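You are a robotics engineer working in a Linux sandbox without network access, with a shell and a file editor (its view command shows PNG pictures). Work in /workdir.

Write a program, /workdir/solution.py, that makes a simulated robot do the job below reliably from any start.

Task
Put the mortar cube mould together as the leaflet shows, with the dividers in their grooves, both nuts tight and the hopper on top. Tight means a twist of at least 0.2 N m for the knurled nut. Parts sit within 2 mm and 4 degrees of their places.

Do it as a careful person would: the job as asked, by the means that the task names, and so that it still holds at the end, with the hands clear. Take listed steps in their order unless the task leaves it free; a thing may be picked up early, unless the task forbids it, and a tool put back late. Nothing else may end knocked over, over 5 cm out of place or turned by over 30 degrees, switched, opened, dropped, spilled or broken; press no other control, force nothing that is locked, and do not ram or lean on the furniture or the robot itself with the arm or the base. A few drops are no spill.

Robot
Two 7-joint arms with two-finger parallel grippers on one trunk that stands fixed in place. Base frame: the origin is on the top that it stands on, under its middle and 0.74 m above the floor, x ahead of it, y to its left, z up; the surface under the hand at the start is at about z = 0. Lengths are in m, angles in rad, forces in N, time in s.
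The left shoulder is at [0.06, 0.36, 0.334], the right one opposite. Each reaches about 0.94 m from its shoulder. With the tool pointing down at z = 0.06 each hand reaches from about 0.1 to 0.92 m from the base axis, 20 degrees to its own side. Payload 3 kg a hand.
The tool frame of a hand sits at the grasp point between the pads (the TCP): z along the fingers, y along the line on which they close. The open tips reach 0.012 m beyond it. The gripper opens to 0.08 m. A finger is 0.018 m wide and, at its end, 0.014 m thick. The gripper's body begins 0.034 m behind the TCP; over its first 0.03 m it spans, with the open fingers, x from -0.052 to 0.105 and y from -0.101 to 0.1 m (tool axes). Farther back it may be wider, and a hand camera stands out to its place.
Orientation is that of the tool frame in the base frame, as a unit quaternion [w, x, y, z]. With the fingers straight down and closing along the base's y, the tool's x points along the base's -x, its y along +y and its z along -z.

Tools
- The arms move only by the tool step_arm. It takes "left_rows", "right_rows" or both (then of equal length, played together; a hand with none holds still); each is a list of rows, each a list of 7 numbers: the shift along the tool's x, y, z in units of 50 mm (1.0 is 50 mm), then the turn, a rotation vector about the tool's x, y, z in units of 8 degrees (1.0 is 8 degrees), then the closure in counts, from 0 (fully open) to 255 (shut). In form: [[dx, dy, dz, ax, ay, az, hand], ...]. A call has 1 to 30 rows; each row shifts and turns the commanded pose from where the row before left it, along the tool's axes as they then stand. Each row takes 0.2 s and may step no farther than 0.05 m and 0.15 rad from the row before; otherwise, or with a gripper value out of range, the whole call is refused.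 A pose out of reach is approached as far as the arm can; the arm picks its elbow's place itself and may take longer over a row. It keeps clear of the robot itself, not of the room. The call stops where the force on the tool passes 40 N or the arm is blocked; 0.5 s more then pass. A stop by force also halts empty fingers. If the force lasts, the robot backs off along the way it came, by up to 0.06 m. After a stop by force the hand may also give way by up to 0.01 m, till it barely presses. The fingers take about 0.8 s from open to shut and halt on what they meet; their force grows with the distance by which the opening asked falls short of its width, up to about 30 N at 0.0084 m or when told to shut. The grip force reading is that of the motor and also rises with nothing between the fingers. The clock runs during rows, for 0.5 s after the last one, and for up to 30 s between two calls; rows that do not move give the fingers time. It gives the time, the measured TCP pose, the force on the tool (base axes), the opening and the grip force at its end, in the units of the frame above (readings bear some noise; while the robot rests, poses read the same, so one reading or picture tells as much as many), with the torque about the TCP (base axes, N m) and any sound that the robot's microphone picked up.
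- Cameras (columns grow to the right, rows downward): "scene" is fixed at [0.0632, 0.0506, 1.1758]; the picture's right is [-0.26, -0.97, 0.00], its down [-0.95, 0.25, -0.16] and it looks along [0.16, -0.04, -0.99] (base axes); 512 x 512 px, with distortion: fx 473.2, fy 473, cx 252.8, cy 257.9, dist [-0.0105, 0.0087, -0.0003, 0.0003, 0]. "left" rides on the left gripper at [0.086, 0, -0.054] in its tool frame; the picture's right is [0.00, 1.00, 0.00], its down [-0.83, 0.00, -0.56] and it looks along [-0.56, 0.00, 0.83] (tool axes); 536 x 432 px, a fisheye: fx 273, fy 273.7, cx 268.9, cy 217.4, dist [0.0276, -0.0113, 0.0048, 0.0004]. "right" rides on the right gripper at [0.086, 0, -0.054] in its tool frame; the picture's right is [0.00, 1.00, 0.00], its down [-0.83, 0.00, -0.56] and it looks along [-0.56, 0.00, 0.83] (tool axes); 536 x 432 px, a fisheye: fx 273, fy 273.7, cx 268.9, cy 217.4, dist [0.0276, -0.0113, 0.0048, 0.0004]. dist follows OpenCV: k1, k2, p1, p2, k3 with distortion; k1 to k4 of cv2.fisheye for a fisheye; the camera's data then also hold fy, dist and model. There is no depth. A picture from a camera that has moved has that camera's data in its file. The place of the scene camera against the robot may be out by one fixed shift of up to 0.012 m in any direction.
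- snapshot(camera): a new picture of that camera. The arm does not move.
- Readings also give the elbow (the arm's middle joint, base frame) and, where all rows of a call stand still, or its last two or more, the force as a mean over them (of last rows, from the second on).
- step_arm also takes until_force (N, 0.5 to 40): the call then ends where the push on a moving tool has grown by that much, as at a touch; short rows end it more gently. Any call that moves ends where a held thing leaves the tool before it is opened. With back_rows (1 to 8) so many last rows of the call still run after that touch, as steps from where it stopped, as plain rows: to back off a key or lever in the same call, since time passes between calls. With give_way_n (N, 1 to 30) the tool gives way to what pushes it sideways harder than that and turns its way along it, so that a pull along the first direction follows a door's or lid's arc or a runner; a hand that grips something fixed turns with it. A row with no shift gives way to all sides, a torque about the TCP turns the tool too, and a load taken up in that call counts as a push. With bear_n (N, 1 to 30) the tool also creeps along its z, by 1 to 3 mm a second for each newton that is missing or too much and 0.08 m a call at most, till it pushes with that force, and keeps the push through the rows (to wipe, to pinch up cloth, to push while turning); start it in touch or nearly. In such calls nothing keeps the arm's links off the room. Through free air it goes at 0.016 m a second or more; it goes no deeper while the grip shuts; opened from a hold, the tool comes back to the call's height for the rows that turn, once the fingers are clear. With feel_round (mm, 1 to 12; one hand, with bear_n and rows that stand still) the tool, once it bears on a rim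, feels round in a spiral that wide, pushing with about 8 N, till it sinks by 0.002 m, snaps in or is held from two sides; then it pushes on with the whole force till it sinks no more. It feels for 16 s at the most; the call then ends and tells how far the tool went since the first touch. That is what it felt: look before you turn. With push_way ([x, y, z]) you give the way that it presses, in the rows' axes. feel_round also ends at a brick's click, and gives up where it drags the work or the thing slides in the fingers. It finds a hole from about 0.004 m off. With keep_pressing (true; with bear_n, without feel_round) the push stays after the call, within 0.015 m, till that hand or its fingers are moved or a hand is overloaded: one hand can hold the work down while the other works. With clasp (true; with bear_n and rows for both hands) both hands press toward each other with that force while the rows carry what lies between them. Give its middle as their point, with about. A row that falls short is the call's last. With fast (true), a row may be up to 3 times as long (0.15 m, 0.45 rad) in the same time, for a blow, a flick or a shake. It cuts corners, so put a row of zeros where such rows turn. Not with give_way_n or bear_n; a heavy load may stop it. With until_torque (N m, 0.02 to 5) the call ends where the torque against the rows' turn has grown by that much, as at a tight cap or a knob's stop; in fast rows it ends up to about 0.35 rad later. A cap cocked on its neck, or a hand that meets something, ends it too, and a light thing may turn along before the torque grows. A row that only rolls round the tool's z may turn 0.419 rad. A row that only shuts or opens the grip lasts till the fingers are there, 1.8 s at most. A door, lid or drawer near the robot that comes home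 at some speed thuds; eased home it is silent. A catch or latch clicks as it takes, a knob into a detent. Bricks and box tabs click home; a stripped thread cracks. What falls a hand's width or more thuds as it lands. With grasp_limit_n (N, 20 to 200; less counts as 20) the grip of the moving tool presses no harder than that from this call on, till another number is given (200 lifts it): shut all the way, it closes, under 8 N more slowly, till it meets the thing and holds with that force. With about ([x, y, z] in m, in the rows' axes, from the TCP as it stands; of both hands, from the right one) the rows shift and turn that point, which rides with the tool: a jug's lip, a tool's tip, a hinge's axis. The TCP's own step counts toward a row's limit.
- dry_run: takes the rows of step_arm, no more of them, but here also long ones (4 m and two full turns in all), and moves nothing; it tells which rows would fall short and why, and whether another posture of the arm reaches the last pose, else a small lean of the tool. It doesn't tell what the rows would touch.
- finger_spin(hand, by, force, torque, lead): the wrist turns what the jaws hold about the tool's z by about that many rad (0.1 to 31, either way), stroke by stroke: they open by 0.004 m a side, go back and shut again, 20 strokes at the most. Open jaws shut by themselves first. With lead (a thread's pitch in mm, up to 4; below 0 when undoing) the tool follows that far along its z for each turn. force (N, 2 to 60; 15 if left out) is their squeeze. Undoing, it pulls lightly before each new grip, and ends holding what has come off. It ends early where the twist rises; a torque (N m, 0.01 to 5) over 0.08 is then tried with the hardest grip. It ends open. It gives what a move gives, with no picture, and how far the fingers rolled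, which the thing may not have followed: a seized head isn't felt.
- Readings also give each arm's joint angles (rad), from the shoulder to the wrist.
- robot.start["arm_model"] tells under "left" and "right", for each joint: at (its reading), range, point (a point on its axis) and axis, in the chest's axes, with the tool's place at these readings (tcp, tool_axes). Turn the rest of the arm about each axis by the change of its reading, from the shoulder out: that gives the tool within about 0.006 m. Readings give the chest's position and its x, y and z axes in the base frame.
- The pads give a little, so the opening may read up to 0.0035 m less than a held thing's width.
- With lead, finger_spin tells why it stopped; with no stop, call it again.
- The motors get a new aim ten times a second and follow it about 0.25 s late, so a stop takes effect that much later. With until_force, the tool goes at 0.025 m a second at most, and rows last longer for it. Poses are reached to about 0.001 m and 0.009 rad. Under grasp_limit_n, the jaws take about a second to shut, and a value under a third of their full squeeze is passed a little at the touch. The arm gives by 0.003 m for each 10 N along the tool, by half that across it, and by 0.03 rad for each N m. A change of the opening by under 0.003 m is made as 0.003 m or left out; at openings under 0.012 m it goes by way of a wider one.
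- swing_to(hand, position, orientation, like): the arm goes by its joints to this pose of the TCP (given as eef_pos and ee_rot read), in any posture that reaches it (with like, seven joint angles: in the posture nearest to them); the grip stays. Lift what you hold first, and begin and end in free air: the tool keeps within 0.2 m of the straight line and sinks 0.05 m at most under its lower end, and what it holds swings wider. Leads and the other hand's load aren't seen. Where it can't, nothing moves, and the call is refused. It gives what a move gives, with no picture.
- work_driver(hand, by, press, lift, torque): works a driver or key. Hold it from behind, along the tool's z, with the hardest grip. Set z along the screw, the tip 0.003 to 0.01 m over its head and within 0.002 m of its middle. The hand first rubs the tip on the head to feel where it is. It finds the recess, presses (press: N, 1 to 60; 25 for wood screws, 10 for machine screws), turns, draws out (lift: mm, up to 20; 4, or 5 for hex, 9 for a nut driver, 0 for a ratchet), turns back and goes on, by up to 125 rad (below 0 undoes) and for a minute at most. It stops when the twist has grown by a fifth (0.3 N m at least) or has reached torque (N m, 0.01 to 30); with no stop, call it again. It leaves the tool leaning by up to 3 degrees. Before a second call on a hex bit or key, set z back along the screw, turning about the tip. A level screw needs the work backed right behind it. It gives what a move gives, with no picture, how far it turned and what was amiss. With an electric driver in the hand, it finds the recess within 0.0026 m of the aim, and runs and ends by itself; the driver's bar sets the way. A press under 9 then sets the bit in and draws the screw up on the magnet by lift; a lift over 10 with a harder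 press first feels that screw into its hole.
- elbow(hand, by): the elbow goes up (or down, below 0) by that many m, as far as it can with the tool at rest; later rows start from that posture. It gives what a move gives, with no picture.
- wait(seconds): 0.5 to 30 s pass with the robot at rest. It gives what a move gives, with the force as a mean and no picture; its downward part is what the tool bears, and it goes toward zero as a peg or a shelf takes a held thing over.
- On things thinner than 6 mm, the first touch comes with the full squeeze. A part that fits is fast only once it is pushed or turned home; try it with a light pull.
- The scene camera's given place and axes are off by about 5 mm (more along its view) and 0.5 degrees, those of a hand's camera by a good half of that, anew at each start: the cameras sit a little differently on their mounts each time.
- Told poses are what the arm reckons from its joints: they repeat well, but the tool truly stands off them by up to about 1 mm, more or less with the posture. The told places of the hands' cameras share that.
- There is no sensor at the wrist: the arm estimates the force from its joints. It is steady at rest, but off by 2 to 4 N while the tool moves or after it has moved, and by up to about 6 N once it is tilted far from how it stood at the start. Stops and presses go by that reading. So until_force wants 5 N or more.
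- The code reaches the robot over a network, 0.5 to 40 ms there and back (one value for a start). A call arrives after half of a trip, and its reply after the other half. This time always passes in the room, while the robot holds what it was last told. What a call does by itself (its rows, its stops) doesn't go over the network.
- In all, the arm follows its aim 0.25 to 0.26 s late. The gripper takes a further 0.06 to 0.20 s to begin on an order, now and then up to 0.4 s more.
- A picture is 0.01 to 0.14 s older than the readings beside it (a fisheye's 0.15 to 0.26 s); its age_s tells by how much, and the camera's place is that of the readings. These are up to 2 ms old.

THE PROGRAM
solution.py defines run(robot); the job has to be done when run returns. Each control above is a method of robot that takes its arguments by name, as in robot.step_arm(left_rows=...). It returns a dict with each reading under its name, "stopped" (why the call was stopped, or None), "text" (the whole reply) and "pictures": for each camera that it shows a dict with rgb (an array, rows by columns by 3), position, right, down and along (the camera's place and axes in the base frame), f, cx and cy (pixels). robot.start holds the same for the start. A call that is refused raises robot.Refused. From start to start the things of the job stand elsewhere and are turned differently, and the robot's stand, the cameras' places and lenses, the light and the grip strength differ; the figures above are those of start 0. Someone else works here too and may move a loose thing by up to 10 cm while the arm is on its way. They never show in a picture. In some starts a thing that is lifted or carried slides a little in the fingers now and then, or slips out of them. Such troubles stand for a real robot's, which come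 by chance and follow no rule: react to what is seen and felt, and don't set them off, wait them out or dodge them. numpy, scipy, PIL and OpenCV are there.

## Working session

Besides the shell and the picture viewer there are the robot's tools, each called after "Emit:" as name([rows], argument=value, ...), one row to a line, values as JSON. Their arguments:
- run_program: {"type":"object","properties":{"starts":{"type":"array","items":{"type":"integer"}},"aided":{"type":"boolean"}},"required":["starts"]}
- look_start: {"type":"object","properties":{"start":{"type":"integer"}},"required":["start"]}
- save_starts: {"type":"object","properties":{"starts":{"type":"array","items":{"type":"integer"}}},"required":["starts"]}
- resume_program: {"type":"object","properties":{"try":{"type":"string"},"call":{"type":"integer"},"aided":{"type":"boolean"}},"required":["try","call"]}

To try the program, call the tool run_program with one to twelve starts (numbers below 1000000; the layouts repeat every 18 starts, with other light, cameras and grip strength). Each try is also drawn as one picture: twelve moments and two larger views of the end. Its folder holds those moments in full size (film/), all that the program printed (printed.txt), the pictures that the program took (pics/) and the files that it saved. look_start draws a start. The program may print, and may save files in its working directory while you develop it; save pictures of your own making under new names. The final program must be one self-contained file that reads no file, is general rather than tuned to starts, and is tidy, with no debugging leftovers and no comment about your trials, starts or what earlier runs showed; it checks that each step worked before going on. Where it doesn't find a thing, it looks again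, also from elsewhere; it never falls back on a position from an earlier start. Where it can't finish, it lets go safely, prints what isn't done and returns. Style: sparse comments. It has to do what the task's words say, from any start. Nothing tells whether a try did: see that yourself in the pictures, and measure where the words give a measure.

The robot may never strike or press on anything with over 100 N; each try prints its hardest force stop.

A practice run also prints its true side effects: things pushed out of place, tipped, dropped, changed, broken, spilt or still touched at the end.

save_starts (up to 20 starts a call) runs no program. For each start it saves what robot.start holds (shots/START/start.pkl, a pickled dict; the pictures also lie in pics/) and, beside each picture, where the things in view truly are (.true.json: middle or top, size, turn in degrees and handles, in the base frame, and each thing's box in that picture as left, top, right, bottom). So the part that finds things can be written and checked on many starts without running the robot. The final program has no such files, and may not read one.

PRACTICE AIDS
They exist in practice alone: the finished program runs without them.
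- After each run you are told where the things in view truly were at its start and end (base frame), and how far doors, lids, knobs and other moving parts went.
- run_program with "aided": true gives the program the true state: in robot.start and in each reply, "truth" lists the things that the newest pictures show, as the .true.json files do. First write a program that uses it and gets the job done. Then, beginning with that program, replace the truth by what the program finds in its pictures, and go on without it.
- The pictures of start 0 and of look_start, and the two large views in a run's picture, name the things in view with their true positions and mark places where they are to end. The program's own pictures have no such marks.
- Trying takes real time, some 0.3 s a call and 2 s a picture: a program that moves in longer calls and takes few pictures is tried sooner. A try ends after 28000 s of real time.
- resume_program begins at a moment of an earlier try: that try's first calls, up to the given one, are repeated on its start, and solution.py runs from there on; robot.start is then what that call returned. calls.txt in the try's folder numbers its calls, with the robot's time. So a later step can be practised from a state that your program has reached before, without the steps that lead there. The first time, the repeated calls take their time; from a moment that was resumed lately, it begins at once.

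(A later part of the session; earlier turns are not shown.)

```bash
cd /workdir && cat src/f_plan.py
```

```text
# ---------------------------------------------------------------- where and how to take hold

JAW_ROOM = np.array([21, 11]) * MM


class Grasp:
    """A tool pose in a part's frame. Fingers that close askew turn the part square to them."""

    def __init__(self, cost, width, rest, x, y, tips, yaw, pitch, skew=0):
        a, s = pitch * DEG, skew * DEG
        z = tips + 12 * np.cos(a) + 9 * abs(np.sin(a))
        self.cost, self.width, self.skew = cost + (pitch / 22) ** 2 + abs(skew) / 8, width * MM, skew
        self.pose, self.held = (inv(rest) @ flat(x * MM, y * MM, z * MM, turn) @ DOWN @ pitched(a)
                                for turn in (yaw * DEG + s, yaw * DEG))
        self.jaws = (width / np.cos(s) + 18 * abs(np.tan(s))) * MM + JAW_ROOM


def along(*offsets):
    return [((x / 36) ** 2, x, 0, yaw) for x in {*offsets, *(-x for x in offsets)} for yaw in (0, 180)]


def by_cost(items):
    return sorted(items, key=lambda item: item.cost)


FETCH_PITCHES = (0, 10, -10, 20, -20, 26, -26, 32, -32, 45, 55, 65)


class Part:
    """How a kind of part is gripped and put in, in mm and degrees; mouth is the height at which it first touches.

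    Grasps that are not steady enough to fit the part serve to fetch it out to a better place."""

    def __init__(self, kind, width, tips, mouth, places, pitches, more_places=(), twins=(0, 180), skews=(0,)):
        self.kind, self.mouth = kind, mouth * MM
        self.twins = [flat(0, 0, 0, yaw * DEG) for yaw in twins]
        self.grasps = by_cost(Grasp(cost, width, np.eye(4), x, y, tips, yaw, pitch)
                              for (cost, x, y, yaw), pitch in itertools.product(places, pitches))
        self.fetches = by_cost(Grasp(cost, width, np.eye(4), x, y, tips, yaw, pitch, skew) for (cost, x, y, yaw), pitch, skew
                               in itertools.product([*places, *more_places], FETCH_PITCHES, skews))

    def turns_left(self, pose):
        upright = pose[2, 2] > 0.7 or pose[2, 2] < -0.7 and self.kind in REVERSIBLE
        return 0 if upright else 1 if abs(pose[2, 0]) > 0.7 else 2

    def righting(self, pose):
        """Grasps for a part that is not upright, each with a cost and a way to stand it down.

        It gets a quarter turn about the closing line, onto its foot or else onto its end; failing that it is only carried."""
        rest = resting(self.kind, pose)
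        size = np.ptp(apply(rest, SHAPES[self.kind].extent()[0]), axis=0) / MM
        quarter = 72 if self.kind == "nut" else 90
        options = []
        for yaw, pitch, turn in itertools.product((0, 90, 180, 270), (0, 15, -15, 26, -26, 38, -38, 45, -45),
                                                  (0, quarter, -quarter)):
            length, width = size[[1, 0]] if yaw % 180 else size[:2]
            goal = frame(R=rot(flat(0, 0, 0, yaw * DEG)[:3, 1] * turn * DEG)) @ rest
            goal = grounded(self.kind, shifted(goal, -apply(goal, SHAPES[self.kind].extent()[0].mean(0))))
            if width > 56 or abs(pitch + turn) > 64 or turn and self.turns_left(goal) >= self.turns_left(rest):
                continue
            for offset in {0, *(side * max(length / 2 - inset, 0) for side in (1, -1) for inset in (1.5, 5, 14, 24))}:
                x, y = (0, offset) if yaw % 180 else (offset, 0)
                for tips in {max(1.5, size[2] - depth) for depth in (20, 30)}:
                    grasp = Grasp(0, width, rest, x, y, tips, yaw, pitch)
                    shaky = (offset / 80) ** 2 + 3 / (length / 2 - abs(offset)) + (tips - max(1.5, size[2] - 30)) / 8
                    if lowest(hand_boxes(grasp.jaws[0]), np.array([rest, goal]) @ grasp.pose).min() > MM:
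                        slant = (pitch ** 2 + (pitch + turn) ** 2) / 50 ** 2
                        options.append((shaky + slant + 7 * self.turns_left(goal) + 3 * (not turn), grasp, goal))
        return sorted(options, key=lambda option: option[0])


ROUND = range(0, 360, 45)
SKEWS = (0, 25, -25, 45, -45)
PARTS = {part.kind: part for part in (
    Part("middle wall", 14, 22, STUD_TOP - PLATE, along(0, 24, 46), (0, 10, -10, 20, 32), along(64, 84, 98), skews=SKEWS),
    Part("side wall", 14, 20, DOWEL_TOP - PLATE, along(0, 24, 46), (0, 10, -10, 20, 32), along(64, 84, 98), (0,), SKEWS),
    Part("divider", 7.7, 24, WALL_HEIGHT, along(0), (0, 10, -10, 20, -20, 32, 42), along(12)),
    Part("clamp bar", 20, 9.8, STUD_TOP - PLATE - WALL_HEIGHT, along(0, 25), (0, 10, 20, 32), along(42, 58), skews=SKEWS),
    Part("nut", 26.4, 2.5, 11, [(0, 0, 0, yaw) for yaw in ROUND], (0, 20, 32),
         [(0.1, 0, 0, yaw + more) for yaw in ROUND for more in (15, 30)], ROUND),
    Part("hopper", 3, 14, 28, [(0, 0, y, yaw) for y in (48.5, -48.5) for yaw in (0, 180)], (0, 10, 20, -10)))}
ROUND_NUT = 0.042
NUT_PROUD = 0.006


def seat(x, y, z, yaw=0):
    return flat(x * MM, y * MM, z * MM, yaw * DEG)


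TOP = PLATE + WALL_HEIGHT
NUT_SEAT, PITCH, TIGHT = (TOP + 10) * MM, 1 * MM, 0.27
STEPS = [("middle wall", [seat(0, 0, PLATE)]),
         ("side wall", [seat(0, DOWEL_Y, PLATE, 180), seat(0, -DOWEL_Y, PLATE)]),
         ("divider", [seat(x, DOWEL_Y / 2, PLATE, 90) for x in GROOVES]),
         ("divider", [seat(x, -DOWEL_Y / 2, PLATE, 90) for x in GROOVES]),
         ("clamp bar", [seat(x, 0, TOP - 8, 90) for x in (STUD_X, -STUD_X)]),
         ("nut", [seat(x, 0, TOP + 10) for x in (STUD_X, -STUD_X)]),
         ("hopper", [seat(0, 0, TOP - 7)])]


def passing(path, step=0.015):
    return np.array([between(A, B, s) for A, B in zip(path, path[1:])
                     for s in np.linspace(0, 1, int(apart(A, B)[0] / step) + 2)])


def cramp(points):
    """How near points lie to the pedestals and the mast, or to what is behind them."""
    return sum(np.maximum(r - np.hypot(np.maximum(points[..., 0] - x, 0), points[..., 1] - y), 0) ** 1.5
               for x, y, r in ((0.05, 0.36, 0.33), (0.05, -0.36, 0.33), (0, 0, 0.2)))


class Reach:
    """How an arm gets to a tool pose at a part and away again: the cost, the opening, the way and the posture at its end."""

    def __init__(self, room, kind, pose):
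        self.room, self.kind, self.pose = room, kind, pose
        self.own = Obstacles()
        self.own.add(SHAPES[kind].bounds(), pose, 0.001)
        self.cost = np.inf
        self.tool = self.opening = self.way = self.q = self.shift = None

    def put(self, grasp, rise):
        self.tool = self.pose @ grasp.held
        return self.weigh([(0, [(0, 0, rise)])], grasp.width + JAW_ROOM, (self.kind, inv(grasp.held)))

    def pick(self, grasp, limit):
        self.tool, load = self.pose @ grasp.pose, (self.kind, inv(grasp.held))
        if grasp.skew:
            turning = np.array([between(self.pose @ grasp.held, self.tool, s) for s in np.linspace(0, 1, 6)])
            if np.diff(np.minimum(self.room.load_gap(turning, load), 0.003)).min() < -MM / 2:
                return self
        return self.weigh(self.exits(load), grasp.jaws, load, limit)

    def push(self, tool, shift, limit):
        self.tool, self.shift = tool, shift
        return self.weigh(self.exits(None), [0], None, limit, [shifted(tool, shift + (0, 0, 0.046)), shifted(tool, shift)])

    def exits(self, load):
        """Ways to free air as (cost, shifts), the plain one first. The first shift takes the fingers clear of the part."""
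        lifts = np.outer(np.arange(0.01, 0.07, 0.002), unit((0, 0, 1) - self.tool[2, 1] * self.tool[:3, 1]))
        clear = self.own.to_boxes(finger_boxes(0), np.array([shifted(self.tool, lift) for lift in lifts])) > 0.005
        lift = lifts[np.argmax(clear) if load and clear.any() else 18]
        over = lift + (0, 0, max(0.046 - lift[2], 0.001))
        ways = [(0, [lift, over + (0, 0, 0.04)])]
        for length, a in itertools.product((0.06, 0.13, 0.2), np.radians((0, 30, -30, 60, -60, 90, -90))):
            out = over + (length * np.cos(a), length * np.sin(a), 0.003)
            ways.append((0.4 + 5 * length, [lift, over, out, out + (0, 0, 0.037)]))
        for cost, way in ways:
            gaps = self.room.load_gap(passing(self.path(way)), load) if load else [0]
            if min(gaps) >= min(gaps[0] - 1.5 * MM, 0):
                yield cost, way

    def path(self, way):
        return [self.tool] + [shifted(self.tool, step) for step in way]

    def weigh(self, ways, openings, load, limit=np.inf, beyond=()):
        room, tool = self.room, self.tool
        distance = np.linalg.norm(tool[:2, 3] - room.arm.chain.shoulder[:2])
        if not 0.1 < distance < 0.93 or room.hand_gap(tool[None], openings[-1])[0] < 0:
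            return self
        least = room.posture([tool], load)[0] + room.arm.misgiving(tool)
        for detour, way in ways if least < limit else ():
            if least + detour >= min(self.cost, limit):
                break
            path = [*beyond, *self.path(way)]
            tools = passing(path)
            body = self.own.to_boxes(HAND, passing(self.path(way))).min() + 0.004
            gaps = [min(room.hand_gap(tools, jaws).min(), body) for jaws in openings]
            costs = [0.3 * i + 150 * max(0.006 - gap, 0) if gap > 0 else np.inf for i, gap in enumerate(gaps)]
            strain, q = room.posture(path, load, room.arm.q) if np.isfinite(min(costs)) else (np.inf, None)
            if q is not None:
                hemmed = 250 * max(SWING_MARGIN - room.swing_gap(q[None], openings[0], load)[0], 0) * (len(way) > 1)
                cost = min(costs) + strain + detour + hemmed + room.arm.misgiving(tool)
                if cost < self.cost:
                    self.cost, self.opening, self.way, self.q = cost, openings[np.argmin(costs)], way, q
        return self


class Sweep:
    """How far the open hand has to turn back round a nut, and the stroke that it can then make."""

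    def __init__(self, room, tool, q, most=3.9):
        self.room, self.tool, self.q = room, tool, q
        ahead = self.free(-1, most)
        self.back = self.free(1, most - ahead)
        self.stroke = ahead + self.back

    def free(self, way, most):
        q, chain = self.q, self.room.arm.chain
        for angle in np.arange(0.15, most + 0.01, 0.15):
            T, slack = spun(self.tool, way * angle), min(0.3, chain.slack(q).ravel()[6])
            q, ok = chain.follow(q, T)
            stuck = not ok[0] or chain.slack(q)[0, 6] < slack or self.room.strain(q)[0] > 4
            if stuck or self.room.hand_gap(T[None], ROUND_NUT)[0] < 0:
                return angle - 0.15
        return most


class Plan:
    """Which arm takes which thing how, and to which seat or else to which place on the bench."""

    def __init__(self, cost, arm, thing, grasp, pick, put, seat=None, place=None):
        self.cost, self.arm, self.thing, self.grasp = cost, arm, thing, grasp
        self.pick, self.put, self.seat, self.place = pick, put, seat, place


def pushed(level, contact, way, length, radius):
    """The poses that a thing takes while a point of it is pushed along; its friction acts at about the radius."""
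    poses = [level]
    for _ in range(round(length / 0.005)):
        lever = np.cross((0, 0, 1), poses[-1][:3, :3] @ contact)
        turn = 0.005 * lever @ way / (radius ** 2 + lever @ lever)
        poses.append(shifted(spun(poses[-1], turn), 0.005 * way - turn * lever))
    return np.array(poses)


def shove_plan(job, thing):
    """A push with the shut fingers that slides a thing to where the hands have more room.

    The base is pushed by a stud, a part by a side or else dragged by its top."""
    rest = resting(thing.kind, thing.pose)
    level = levelled(thing.pose @ inv(rest), 0)
    half = np.ptp(apply(rest, thing.shape.extent()[0]), axis=0) / 2
    corners = np.c_[rectangle(*half[:2]), np.zeros(4)]
    if thing is job.base:
        contacts = [(seat(x, 0, 35, yaw), False) for x in (STUD_X, -STUD_X) for yaw in range(0, 360, 15)]
        lengths, margin, farthest = (0.03, 0.04, 0.05), 0.008, 0.042
    else:
        contacts = [(flat(0, 0, 0, side * np.pi / 2) @ frame((-half[side % 2], offset, 2.5 * MM)), False) for side in range(4)
                    for offset in {end * max(half[1 - side % 2] - 0.012, 0) for end in (0, 1, -1)}]
        contacts += [(flat(share * half[0], 0, 2 * half[2] - 3 * MM, yaw * DEG), True)
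                     for share in (0, 0.3, -0.3, 0.7, -0.7) for yaw in range(0, 360, 30) if half[2] < half[1]]
        lengths, margin, farthest = (0.03, 0.06, 0.09), -0.003, 1
    rooms, options, best = [job.room(arm, thing) for arm in job.arms], [], None
    for (contact, on_top), length in itertools.product(contacts, lengths):
        poses = pushed(level, contact[:3, 3], (level @ contact)[:3, 0], length, 0.6 * np.hypot(*half[:2]))
        gaps = rooms[0].all.to_boxes(thing.shape.bounds(), poses @ rest)
        gain = (cramp(apply(level, corners)) - cramp(apply(poses[-1], corners))).mean() + (gaps[-1] - gaps[0]) / 6
        if gain > 0.002 and gaps.min() >= min(gaps[0] - MM, margin) and apart(level, poses[-1])[0] < farthest:
            options.append((3 * on_top - 300 * gain, level @ contact, on_top, length, poses[-1] @ rest))
    for cost, contact, on_top, length, end in sorted(options, key=lambda option: option[0]):
        for pitch, yaw, room in itertools.product((0, 20, -20, 32, -32, 45, 55), (0, 90, 180, 270), rooms):
            limit = (best.cost if best else 8) - cost - (pitch / 45) ** 2
            if limit < 0:
                break
            reach, tool = Reach(room, thing.kind, thing.pose), contact @ Grasp(0, 0, np.eye(4), 0, 0, 0, yaw, pitch).pose
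            while not on_top and reach.own.to_boxes(finger_boxes(0), tool[None])[0] < 0.003:
                tool = shifted(tool, -0.002 * contact[:3, 0])
            if reach.push(tool, (length + 0.005) * contact[:3, 0], limit).cost < limit:
                best = Plan(cost + (pitch / 45) ** 2 + reach.cost, room.arm, thing, None, reach, None, place=end)
    return best


class Planner:
    """Chooses what to do next for one step of the leaflet."""

    def __init__(self, job, kind, seats):
        self.job, self.kind, self.part = job, kind, PARTS[kind]
        self.seats = [place @ twin for place in seats for twin in self.part.twins]
        loose = [t for t in job.all(kind) if t.seat is None]
        self.loose = [t for t in loose if t.hand] or [t for t in loose if t.astray][:1] or loose
        self.rooms = {(arm, thing): job.room(arm, thing) for arm in job.arms for thing in self.loose}
        self.puts = {}

    def put(self, arm, thing, grasp):
        """The best seat for a grasp, and the reach for it."""
        if (arm, grasp) not in self.puts:
            rise = self.part.mouth + 0.035
            reaches = [Reach(self.rooms[arm, thing], self.kind, self.job.base.pose @ place).put(grasp, rise)
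                       for place in self.seats]
            self.puts[arm, grasp] = min(zip(self.seats, reaches), key=lambda pair: pair[1].cost)
        return self.puts[arm, grasp]

    def direct(self, things, pose=None, limit=np.inf):
        best = None
        for grasp, thing, arm in itertools.product(self.part.grasps, things, self.job.arms):
            if grasp.cost + 0.3 > limit:
                break
            if (arm, grasp) in self.puts and grasp.cost + self.puts[arm, grasp][1].cost > limit:
                continue
            pick = Reach(self.rooms[arm, thing], self.kind, thing.pose if pose is None else pose)
            pick.pick(grasp, limit - grasp.cost)
            if grasp.cost + pick.cost < limit:
                place, put = self.put(arm, thing, grasp)
                if grasp.cost + pick.cost + put.cost < limit:
                    limit = grasp.cost + pick.cost + put.cost
                    best = Plan(limit, arm, thing, grasp, pick, put, seat=place)
        return best

    def places(self, arm, thing, grasp, goal, near):
        """Free places on the bench, roomy and near ones first, where a grasp can stand the thing as goal says."""
        room = self.rooms[arm, thing]
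        spots = np.array([flat(x, y, 0, yaw * DEG) for x in np.arange(0.16, 0.6, 0.04)
                          for y in np.arange(-0.64, 0.65, 0.04) for yaw in ROUND])
        tall = np.sort(apply(goal, SHAPES[self.kind].extent()), axis=1) * (1, 1, 3)
        spots = spots[room.all.to_boxes(tall, spots) > 0.022]
        spots = spots[room.hand_gap(spots @ goal @ grasp.held, grasp.width + 0.02) > 0]
        xy = spots[:, :2, 3]
        turned = 1 - (spots @ goal @ grasp.held)[:, :3, 1] @ near[:3, 1]
        for place in spots[np.argsort(20 * cramp(xy) + 4 * np.maximum(0.3 - xy[:, 0], 0) + np.linalg.norm(xy - near[:2, 3], axis=1) + 0.07 * turned)][:300] @ goal:
            put = Reach(room, self.kind, place).put(grasp, 0.06)
            if put.cost < 2.5:
                yield place, put

    def picks(self, thing, pose, limit=np.inf):
        """The best ways to take up a part that lies at the pose: (cost, arm, thing, grasp, goal, reach)."""
        picks = []
        options = ([(grasp.cost / 2, grasp, np.eye(4)) for grasp in self.part.fetches] if tilt_of(pose) < 0.8
                   else self.part.righting(pose))
        for (cost, grasp, goal), arm in itertools.product(options, self.job.arms):
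            if cost > limit:
                break
            pick = Reach(self.rooms[arm, thing], self.kind, pose).pick(grasp, limit - cost)
            if cost + pick.cost < limit:
                picks.append((cost + pick.cost, arm, thing, grasp, goal, pick))
                limit = min(limit, cost + pick.cost + 1.5)
        return picks

    def fetch(self, limit):
        """A plan that takes a part to a place from where it can be fitted, or that helps to right it."""
        picks = [pick for thing in self.loose for pick in self.picks(thing, thing.pose, limit - 3)]
        for cost, arm, thing, grasp, goal, pick in sorted(picks, key=lambda p: p[0])[:5]:
            left = self.part.turns_left(goal)
            for tries, (place, put) in enumerate(itertools.islice(self.places(arm, thing, grasp, goal, pick.tool), 12)):
                enough = 3 + tries ** 2 / 6
                if (self.picks(thing, place, min(7 * left - 6 + enough, 7 * left + 2)) if left else
                        self.direct([thing], righted(self.kind, settled(self.kind, place)), min(limit - cost, enough))):
                    return Plan(cost, arm, thing, grasp, pick, put, place=place)
        return None

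    def onward(self, thing, to_seat):
        """A plan for a thing that is in the hand, as it lies there."""
        arm, grasp = thing.hand, copy.copy(self.part.grasps[0])
        grasp.held, grasp.width = inv(thing.pose), arm.opening
        if to_seat:
            place, put = self.put(arm, thing, grasp)
            if put.cost < 12:
                return Plan(put.cost, arm, thing, grasp, None, put, seat=place)
        for goal in (np.eye(4), resting(self.kind, arm.pose @ thing.pose)):
            for place, put in self.places(arm, thing, grasp, goal, arm.pose) if (goal @ grasp.held)[2, 2] < -0.4 else ():
                return Plan(put.cost, arm, thing, grasp, None, put, place=place)
        return None

    def best(self):
        if self.loose[0].hand:
            return self.onward(self.loose[0], not self.loose[0].astray)
        plan = self.direct([t for t in self.loose if tilt_of(t.pose) < 0.1])
        if plan and plan.cost < 7:
            return plan
        return self.fetch(plan.cost - 1 if plan else np.inf) or plan or shove_plan(self.job, self.loose[0])
```

```bash
cd /workdir && cat src/g_job.py
```

```text
# ---------------------------------------------------------------- the job

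STATIONS = [[(0.28, 0.60, 34), (0.42, 0.42, 10), (0.45, 0.10, 10), (0.26, 0.12, 34)],
            [(0.22, 0.64, 20), (0.40, 0.58, 20), (0.38, 0.27, 25), (0.36, 0.02, 25), (0.22, 0.10, 20)]]
IN_VIEW = np.array([2 * MM, 2 * MM, 1 * MM, 0.25 * DEG, 0.25 * DEG, 0.7 * DEG])
IN_SEAT = np.array([2 * MM, 2 * MM, 1 * MM, 1 * DEG, 1 * DEG, 1 * DEG])
CAMERA_PLACE, CAMERA_WAY = np.array([0.086, 0, -0.054]), np.array([-0.56, 0, 0.83])
IN_PLAY = np.array([0.3 * MM, 0.3 * MM, 0, 0, 0, 0.15 * DEG])


class Job:
    def __init__(self, robot):
        readings = dict(robot.start)
        self.arms = [Arm(robot, readings, hand) for hand in HANDS]
        self.arms[0].other, self.arms[1].other = self.arms[::-1]
        self.things = []
        self.floor = 0.27
        self.busy, self.goal = self.arms[0], np.eye(4)

    def all(self, kind):
        return [t for t in self.things if t.kind == kind]

    @property
    def base(self):
        return self.all("base")[0]

    def room(self, arm, without=None, parked=True):
        return Room(arm, [t for t in self.things if t is not without], self.floor, PARK if parked else None)

    def park(self, arm):
        if np.abs(arm.q - PARK).max() > 0.12:
            arm.travel(PARK, self.room(arm, parked=False))

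    def go(self, arm, q):
        self.park(arm.other)
        arm.travel(q, self.room(arm, parked=False))

    def bring(self, arm, tool):
        """Takes the hand to a pose in free air, if it can get there."""
        room = self.room(arm)
        q = room.posture([tool], arm.load, arm.q)[1]
        if q is None or room.hand_gap(tool[None], arm.opening)[0] < 0.01:
            return False
        try:
            self.go(arm, q)
        except Blocked:
            return False
        return True

    # ------------------------------------------------------------ looking round

    def survey(self):
        for arm in self.arms:
            arm.move(raised(arm.aim, max(0.0, 0.36 - arm.aim[2, 3])))
        self.things, views = [], {arm: [] for arm in self.arms}
        for stations in STATIONS:
            if not (self.all("base") and self.all("leaflet")) or len(self.wanting()) > 2:
                self.count(self.overview(stations, views))
        if not (self.all("base") and self.all("leaflet")):
            raise Trouble("the base and the leaflet were not both found")
        self.floor = 0.0
        for arm in self.arms[::-1]:
            views[arm] += self.spin_views(arm)
        for arm in self.arms:
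            rough_trim(views[arm], [t for t in self.things if t.kind not in ("leaflet", "rack", "hopper")],
                       self.all("leaflet")[0])
        self.things = []
        self.count(sum(views.values(), []))
        for stations in STATIONS[::-1]:
            if self.wanting():
                self.count(self.overview(stations, views))
        if self.wanting():
            raise Trouble("not found: " + ", ".join(self.wanting()))
        every = sum(views.values(), [])
        for arm in self.arms:
            copies = [Thing(t.kind, t.pose) for t in self.things]
            fit(views[arm], [(t, ON_BENCH) for t in copies if t.kind != "leaflet"], copies, TRIM, (2, 1.5, 1, 1))
        for thing in self.things:
            lay_on(steepest(every, thing, 3), thing, self.things, 2 * MM, 2 * DEG)
        self.sort_walls(every)

    def overview(self, stations, views):
        """Adds pictures from high over the bench to each arm's views, and returns the new ones."""
        fresh = []
        for arm in self.arms:
            side = np.sign(arm.chain.shoulder[1])
            for x, y, pitch in stations:
                if self.bring(arm, flat(x, side * y, 0.34) @ DOWN @ pitched(pitch * DEG)):
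                    fresh.append(arm.look())
                    views[arm].append(fresh[-1])
            if not views[arm]:
                raise Trouble(f"the {arm.hand} arm cannot look over the bench")
            arm.bench[:] = bench_colour(views[arm][:len(stations)])
        return fresh

    def wanting(self):
        return [kind for kind, number in KIT.items() if len(self.all(kind)) < number]

    def count(self, views):
        for kind in self.wanting():
            self.things += spot(kind, views, BENCH, self.things, KIT[kind] - len(self.all(kind)))

    def spin_views(self, arm):
        """Pictures from beside the base with only the last joint turned, which show how the camera is mounted."""
        base, room = self.base.pose, self.room(arm)
        out = base[:3, 1] * np.sign(base[:2, 1] @ (arm.chain.shoulder[:2] / 3 - base[:2, 3]))
        for centre in (base[:3, 3] + 0.13 * out, base[:3, 3] + 0.08 * out, base[:3, 3], (0.3, 0, 0)):
            q = room.posture([flat(*centre[:2], 0.19) @ DOWN], near=arm.q)[1]
            if q is None:
                continue
            postures = np.c_[np.tile(q[:6], (13, 1)), np.linspace(-3.1, 1.55, 13)]
            if min(room.arm_gap(postures).min(), room.hand_gap(arm.chain.tools(postures), OPEN).min()) > 0.01:
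                views = []
                for q in postures[::4] if arm.q[6] < -0.8 else postures[::-4]:
                    self.go(arm, q)
                    views.append(arm.look())
                return views
        return []

    def sort_walls(self, views):
        walls = self.all("wall")
        grooves = [tell_wall(steepest(views, wall, 3), wall) for wall in walls]
        middle = np.argmax([g.min() / max(g.max(), 1) for g in grooves])
        for k, wall in enumerate(walls):
            wall.kind = "middle wall" if k == middle else "side wall"
            wall.shape = SHAPES[wall.kind]
            wall.pose = wall.pose if grooves[k][0] > grooves[k][1] else wall.pose @ HALF_TURN

    def make_room(self):
        """Slides the base a little if it stands so near the robot that the hands could not work on it."""
        if cramp(apply(self.base.pose, [(x * MM, 0, 0) for x in (STUD_X, -STUD_X)])).max() > 0.04 and not self.base.shoved:
            plan = shove_plan(self, self.base)
            if plan:
                self.shove(plan)

    def find_label(self):
        """Turns the base's frame so that the label is on its -y face."""
        faces = sorted((self.base.pose, self.base.pose @ HALF_TURN), key=lambda T: -T[:2, 1] @ T[:2, 3])
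        arms = sorted(self.arms, key=lambda arm: np.linalg.norm(arm.chain.shoulder[:2] - self.base.xy))
        for face, (pitch, y), turn, arm in itertools.product(faces, ((-20, -0.09), (0, -0.07)), (90, 120, 60), arms):
            if self.bring(arm, face @ flat(0, y, 0.12, turn * DEG) @ DOWN @ pitched(pitch * DEG)):
                view = arm.look()
                self.confirm(view, self.base)
                face = self.base.pose if face[:2, 0] @ self.base.pose[:2, 0] > 0 else self.base.pose @ HALF_TURN
                contrast = label_contrast(view, face, [t for t in self.things if t is not self.base])
                if contrast is not None:
                    self.base.pose = face if contrast > 1.45 else face @ HALF_TURN
                    return

    # ------------------------------------------------------------ finding again

    def glances(self, point, distance=0.27):
        """Pictures of a point, first from above and then from all round, by whichever hand gets there."""
        eyes = []
        while True:
            options = []
            for arm, yaw, pitch in itertools.product(self.arms, ROUND, (34, 10, -8)):
                tool = flat(0, 0, 0, yaw * DEG) @ DOWN @ pitched(pitch * DEG)
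                eye = point - distance * tool[:3, :3] @ CAMERA_WAY
                tool[:3, 3] = eye - tool[:3, :3] @ CAMERA_PLACE
                stale = sum(np.exp(-np.linalg.norm(eye - old) / 0.1) for old in eyes)
                options.append((8 * stale + (34 - pitch) / 40 + 3 * bool(arm.held) + (arm is not self.busy)
                                + abs(wrap(yaw_of(tool) - yaw_of(arm.pose))) / 3
                                + 8 * max(0, np.linalg.norm(tool[:2, 3] - arm.chain.shoulder[:2]) - 0.65), arm, tool))
            arm = next((arm for cost, arm, tool in sorted(options, key=lambda o: o[0]) if cost < 12 and self.bring(arm, tool)), None)
            if arm is None:
                return
            view = arm.look()
            eyes.append(view.eye)
            yield view

    def hunt(self, thing):
        """Finds a thing that was moved or has fallen: round its last place, then ever farther off."""
        spots = [np.array((x, y)) for x in (0.16, 0.44) for y in np.arange(-0.56, 0.6, 0.28)]
        for centre in [thing.xy.copy()] + sorted(spots, key=lambda xy: np.linalg.norm(xy - thing.xy)):
            views = list(itertools.islice(self.glances(np.r_[centre, 0.02]), 5))
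            if len(views) < 2:
                continue
            for other in self.things:
                if other.kind != "leaflet" and not other.hand and other.seat is None:
                    share, length = support(views, other, self.things)
                    other.lost |= share < 0.3 and length > 300 and np.linalg.norm(other.xy - centre) < 0.15
            for other in self.things:
                if other.lost:
                    self.find_again(views, other, centre)
            if not thing.lost:
                return
        raise Lost(f"the {thing.kind} was not found again")

    def find_again(self, views, thing, centre):
        riders = [t for t in self.things if t.seat is not None and thing is self.base]
        known = [t for t in self.things if not t.lost and t not in riders]
        pose, share = Hunt(views, self.mould() if riders else thing, known, centre).best()
        if share < 0.5:
            return
        if thing.kind in FLAT_KINDS:
            pose = levelled(min((pose, pose @ HALF_TURN), key=lambda T: apart(T, thing.pose)[1]), 0)
        if apart(pose, thing.pose)[0] < 2.5 * MM:
            thing.need *= 0.7
        thing.pose, thing.lost = pose, False
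        if thing is self.base:
            self.move_mould(pose)
        elif thing.kind in PARTS:
            thing.seat = self.seat_of(thing)
            thing.astray = thing.seat is None

    def seat_of(self, thing):
        """The seat in which a part is found to sit, if any; a nut may stand proud of it."""
        there = inv(self.base.pose) @ thing.pose
        for place, twin in itertools.product([s for kind, seats in STEPS for s in seats if kind == thing.kind],
                                             PARTS[thing.kind].twins):
            distance, angle = apart(there, place @ twin)
            proud = there[2, 3] - place[2, 3]
            if thing.kind != "nut" and distance < 2.2 * MM and angle < 7 * DEG:
                return place @ twin
            if thing.kind == "nut" and apart(there, raised(place, proud))[0] < 2.5 * MM and abs(proud) < 0.008:
                return raised(place, max(proud, 0))
        return None

    def recover(self, trouble):
        for arm in self.arms:
            arm.back_out()
        if not isinstance(trouble, (Slid, Missing)):
            self.busy.mishaps.append(self.goal)
        for thing in self.things:
            if thing.lost:
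                self.hunt(thing)

    # ------------------------------------------------------------ taking

    def confirm(self, view, thing):
        """Makes sure that a thing still lies where it did, as far as the view shows it, and refines its place."""
        trials = [Thing(thing.kind, thing.pose) for _ in range(2)]
        others = [t for t in self.things if t is not thing]
        if support([view], thing, others)[1] < 60:
            return
        fit([view], [(trials[0], ON_BENCH * (1, 1, 1, 1, 1, thing.kind != "nut"))], others)
        lay_on([view], trials[1], others, 4 * MM, 3 * DEG)
        poses = [trial.pose for trial in trials]
        for trial in trials:
            fit([view], [(trial, IN_VIEW / 2)], others, widths=(1.5,))
        shares = [support([view], trial, others)[0] for trial in trials]
        if max(shares) < thing.need:
            raise Missing(thing)
        thing.pose = poses[np.argmax(shares)]

    def feel(self, view, plan):
        thing = plan.thing
        if feel(view, thing, self.things) < 0.3:
            thing.astray = True
            raise Slid(f"the {thing.kind} has shifted in the fingers")
        change = six(thing.pose @ plan.grasp.held)
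        if np.linalg.norm(change[:3]) > 4 * MM or abs(change[4]) > 3 * DEG:
            raise Slid(f"the {thing.kind} has slid in the fingers")

    def start(self, arm, reach):
        self.busy, self.goal = arm, reach.tool
        self.go(arm, reach.q)
        arm.way_out = [shifted(reach.tool, step) for step in reach.way]

    def take(self, plan):
        arm, thing, grasp, pick = plan.arm, plan.thing, plan.grasp, plan.pick
        self.busy, self.goal = arm, max(pick, plan.put, key=lambda reach: reach.cost).tool
        if not Route(self.room(arm, thing), (pick.q, plan.put.q), grasp.width, (thing.kind, inv(grasp.held))).find():
            raise Trouble(f"no free way for the {thing.kind}")
        self.start(arm, pick)
        arm.grip(pick.opening)
        for steps in (pick.way[-2::-1], [(0, 0, 0)]):
            self.confirm(arm.look(), thing)
            arm.approach(*[shifted(thing.pose @ grasp.pose, step) for step in steps])
        self.confirm(arm.look(), thing)
        miss = six(inv(arm.pose) @ thing.pose @ grasp.pose)
        arm.grip(0)
        if not max(grasp.width - 3.5 * MM, 1.5 * MM) < arm.opening < grasp.width + 3 * MM:
            arm.grip(pick.opening)
            arm.mishaps.append(pick.tool)
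            raise Missing(thing, "was missed by the fingers")
        arm.hold(thing, nudge(miss * (1, 0, 1, 0, 1, 0)) @ inv(grasp.held))
        thing.astray = False
        feel(arm.look(), thing, self.things)
        arm.move(*[shifted(arm.aim, step) for step in pick.way])
        arm.way_out = []

    def set_down(self, plan):
        arm, thing = plan.arm, plan.thing
        self.start(arm, plan.put)
        for height in (0.02, -0.004):
            feel(arm.look(), thing, self.things)
            touched = arm.move(raised(plan.place @ inv(thing.pose), height), step=0.01, until_force=9)
            if touched:
                break
        place = shifted(plan.place, (arm.pose @ thing.pose - plan.place)[:3, 3])
        self.let_go(plan, righted(thing.kind, grounded(thing.kind, settled(thing.kind, place))))
        thing.astray = True
        self.confirm(arm.look(), thing)

    def shove(self, plan):
        arm, thing, reach = plan.arm, plan.thing, plan.pick
        self.start(arm, reach)
        self.confirm(arm.look(), thing)
        arm.grip(0)
        arm.approach(*arm.way_out[-2::-1])
        touched = arm.move(reach.tool, step=0.003, until_force=7)
        thing.shoved = True
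        arm.move(shifted(raised(arm.aim, -2 * MM * bool(touched)), reach.shift), step=0.004)
        arm.move(shifted(arm.aim, 3 * MM * ((0, 0, 2) - unit(reach.shift))), step=0.004)
        arm.back_out()
        arm.grip(OPEN / 2)
        thing.pose, thing.lost = plan.place, True
        self.hunt(thing)

    def let_go(self, plan, pose):
        plan.arm.release(pose)
        plan.arm.grip(plan.put.opening)
        plan.arm.back_out()

    # ------------------------------------------------------------ putting in

    def mould(self):
        shape = Shape()
        for thing in self.things:
            if thing is self.base or thing.seat is not None:
                shape.join(thing.shape, inv(self.base.pose) @ thing.pose)
        return Thing("base", self.base.pose, shape)

    def move_mould(self, pose):
        self.base.pose = pose
        for thing in self.things:
            if thing.seat is not None:
                thing.pose = pose @ thing.seat

    def sight(self, view, kind, place):
        """Where a view shows a seat to be."""
        mould = self.mould()
        loose = [t for t in self.things if t is not self.base and t.seat is None]
        fit([view], [(mould, IN_VIEW)], loose, widths=(4, 2.5, 1.5, 1))
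        if support([view], mould, loose)[0] < 0.8 * self.base.need:
            raise Missing(self.base)
        self.move_mould(levelled(mould.pose, 0))
        if kind != "divider":
            return mould.pose @ place
        shift = mould.pose @ inv(self.base.pose)
        copies = {t: Thing(t.kind, shift @ t.pose) for t in self.things if t is self.base or t.seat is not None}
        ends = []
        for wall, copy in copies.items():
            if "wall" in wall.kind and wall.seat[1, 3] * place[1, 3] >= 0:
                copy.pose = mould.pose @ wall.seat
                fit([view], [(copy, IN_PLAY)], loose + list(copies.values()), widths=(1.5, 1))
                end = (place[0, 3], place[1, 3] + np.sign(wall.seat[1, 3] - place[1, 3]) * 23 * MM, place[2, 3])
                ends.append(apply(inv(place) @ inv(mould.pose) @ copy.pose @ inv(wall.seat), end))
        (x0, y0, _), (x1, y1, _) = ends
        return mould.pose @ place @ flat((x0 + x1) / 2, (y0 + y1) / 2, 0, np.arctan((y1 - y0) / (x1 - x0)))

    def line_up(self, plan):
        """The tool pose that would seat the held thing."""
        view = plan.arm.look()
        self.feel(view, plan)
        return self.sight(view, plan.thing.kind, plan.seat) @ inv(plan.thing.pose)

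    def put_in(self, plan):
        arm, thing, mouth = plan.arm, plan.thing, PARTS[plan.thing.kind].mouth
        proud = NUT_PROUD * (thing.kind == "nut")
        self.start(arm, plan.put)
        for height in (0.01, 0.003):
            arm.approach(raised(self.line_up(plan), mouth + height))
        for attempt in range(6):
            home = self.line_up(plan)
            arm.move(raised(home, mouth - 0.004), step=0.002, until_force=7)
            if arm.pose[2, 3] - home[2, 3] < mouth - 0.002:
                arm.move(*[raised(home, proud + z * MM) for z in (3, 1.7, 0.4, -0.9, -2.2)], step=0.005, until_force=12)
            if arm.pose[2, 3] - home[2, 3] < proud + 2 * MM:
                break
            arm.move(raised(home, mouth + 0.003))
        else:
            thing.astray = True
            raise Trouble(f"the {thing.kind} does not go in")
        thing.seat = raised(plan.seat, proud)
        self.let_go(plan, self.base.pose @ thing.seat)
        self.check_seat(arm.look(), thing)

    def check_seat(self, view, thing):
        self.sight(view, None, thing.seat)
        seen = Thing(thing.kind, thing.pose)
        others = [t for t in self.things if t is not thing]
        fit([view], [(seen, IN_SEAT)], others, widths=(4, 2.5, 1.5, 1))
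        distance, angle = apart(thing.pose, seen.pose)
        if distance > 2 * MM or angle > 3 * DEG or support([view], seen, others)[0] < thing.need:
            raise Missing(thing, "does not seem to sit right")

    # ------------------------------------------------------------ tightening

    def level(self, view, nut):
        """Finds how high a nut stands on its stud."""
        self.sight(view, None, nut.seat)
        search([view], nut, self.things, grid(None, None, (4 * MM, 0.2 * MM), None, None, None), 16)
        fit([view], [(nut, np.array([0, 0, MM, 0, 0, 0]))], self.things, widths=(1.5, 1))
        nut.seat = inv(self.base.pose) @ nut.pose
        return nut.seat[2, 3]

    def tighten(self, nut):
        options = []
        for arm, grasp in itertools.product(self.arms, PARTS["nut"].grasps):
            if grasp.cost < min([o[0] for o in options], default=np.inf):
                room = self.room(arm, nut)
                reach = Reach(room, "nut", raised(nut.pose, 0.001)).put(grasp, 0.045)
                if np.isfinite(reach.cost):
                    sweep = Sweep(room, reach.tool, arm.chain.follow(reach.q, reach.tool)[0][0])
                    far = np.abs(reach.q - arm.q).max()
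                    options.append((grasp.cost + reach.cost + 8 / (sweep.stroke + 0.01) - 2 + far / 4, arm, grasp, reach))
        cost, arm, grasp, reach = min(options, key=lambda o: o[0], default=(np.inf,) * 4)
        if cost > 40:
            raise Trouble("no way to turn the nut")
        self.start(arm, reach)
        arm.grip(ROUND_NUT)
        self.level(arm.look(), nut)
        arm.approach(self.round_nut(nut, grasp))
        for _ in range(9):
            left = self.level(arm.look(), nut) - NUT_SEAT
            tool = frame(self.round_nut(nut, grasp)[:3, 3], arm.aim[:3, :3])
            sweep = Sweep(self.room(arm, nut), tool, arm.q)
            if sweep.stroke < 0.6:
                raise Trouble("no room to turn the nut")
            tool, by = spun(tool, sweep.back), np.clip(left / PITCH + 0.2, 0.5, 2.4) * 2 * np.pi
            if left < 1.5 * MM and self.stroke(arm, nut, spun(tool, min(0, 0.6 - sweep.stroke)), 0.6, 4) > TIGHT:
                nut.tight = True
                return arm.back_out()
            strokes = int(np.ceil(by / sweep.stroke))
            for _ in range(strokes):
                self.stroke(arm, nut, tool, by / strokes)
        raise Trouble("the nut does not get tight")

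    @staticmethod
    def round_nut(nut, grasp):
        """The tool pose for turning a nut, with the fingertips well above the clamp bar."""
        return raised(nut.pose, max(MM, 3.5 * MM + NUT_SEAT - nut.seat[2, 3])) @ grasp.pose

    def stroke(self, arm, nut, tool, by, steps=1):
        """Grips the nut, turns it on and lets go; returns the most twist that it bore after one of the steps."""
        arm.way_out = [raised(tool, 0.045)]
        back = wrap(yaw_of(tool) - yaw_of(arm.aim) - 2) + 2
        arm.approach(spun(tool, -back), spun(tool, -back / 2), tool, tool)
        arm.grip(0)
        if abs(arm.opening - PARTS["nut"].grasps[0].width) > 3 * MM:
            arm.grip(ROUND_NUT)
            raise Missing(nut, "is not on its stud")
        tool, twists = frame((*arm.pose[:2, 3], tool[2, 3]), tool[:3, :3]), []
        for angles in np.linspace(0, by, 2 * steps + 1)[1:].reshape(-1, 2):
            stopped = arm.move(*[spun(raised(tool, -a * PITCH / 5), -a) for a in angles], until_torque=0.9)
            twists.append(arm.torque[2])
            if stopped:
                break
        arm.grip(ROUND_NUT)
        return max(twists) - arm.torque[2]

    # ------------------------------------------------------------ the leaflet's steps

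    def vacant(self, seats):
        taken = [t.seat[:3, 3] for t in self.things if t.seat is not None]
        return [s for s in seats if all(np.linalg.norm(s[:3, 3] - p) > 0.009 for p in taken)]

    def advance(self):
        """Does the next piece of work; tells whether there was any left."""
        for nut in self.all("nut"):
            if nut.seat is not None and not nut.tight:
                self.tighten(nut)
        for kind, seats in STEPS:
            if self.vacant(seats):
                plan = Planner(self, kind, self.vacant(seats)).best()
                if plan is None:
                    raise Trouble(f"no way to move the {kind}")
                if plan.pick and plan.put:
                    self.take(plan)
                (self.shove if plan.put is None else self.set_down if plan.seat is None else self.put_in)(plan)
                return True
        return False

    def assemble(self):
        while self.advance():
            pass

    def persist(self, work, tries=8):
        """Takes up the work again after each setback, as long as that gets the mould any farther."""
        trouble, setbacks = None, []
        while True:
            try:
                if trouble:
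                    self.recover(trouble)
                return work()
            except Trouble as error:
                trouble = error
                setbacks.append(sum(t.seat is not None for t in self.things))
                if isinstance(trouble, Lost) or setbacks.count(setbacks[-1]) >= tries:
                    raise

    def withdraw(self):
        """Puts down what is held and takes both hands clear."""
        for arm in self.arms:
            arm.back_out()
            if arm.held:
                plan = Planner(self, arm.held.kind, []).onward(arm.held, False)
                if plan:
                    self.set_down(plan)
                else:
                    arm.way_out = [arm.aim]
                    arm.move(raised(arm.aim, -arm.aim[2, 3]), until_force=8)
                    arm.release(arm.pose @ arm.held.pose)
                    arm.grip(arm.opening + 0.012)
                    arm.back_out()
        for arm in self.arms:
            self.park(arm)

    def undone(self):
        left = [f"{len(self.vacant(seats))} x {kind} to fit" for kind, seats in STEPS if self.vacant(seats)]
        loose = 2 - sum(nut.tight for nut in self.all("nut"))
        return ", ".join(left + [f"{loose} x nut to tighten"] * (loose > 0))


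def run(robot):
    job = Job(robot)
    try:
        job.persist(job.survey, 2)
        for work in (job.make_room, job.find_label, job.assemble):
            job.persist(work)
        print("The mould is put together.")
    except Trouble as trouble:
        print(f"Stopped: {trouble}. Not done: {job.undone()}.")
    finally:
        job.things = [t for t in job.things if not t.lost or t.kind in FLAT_KINDS]
        try:
            job.persist(job.withdraw, 3)
        except Trouble as trouble:
            print(f"The hands could not be taken all the way back: {trouble}.")
```

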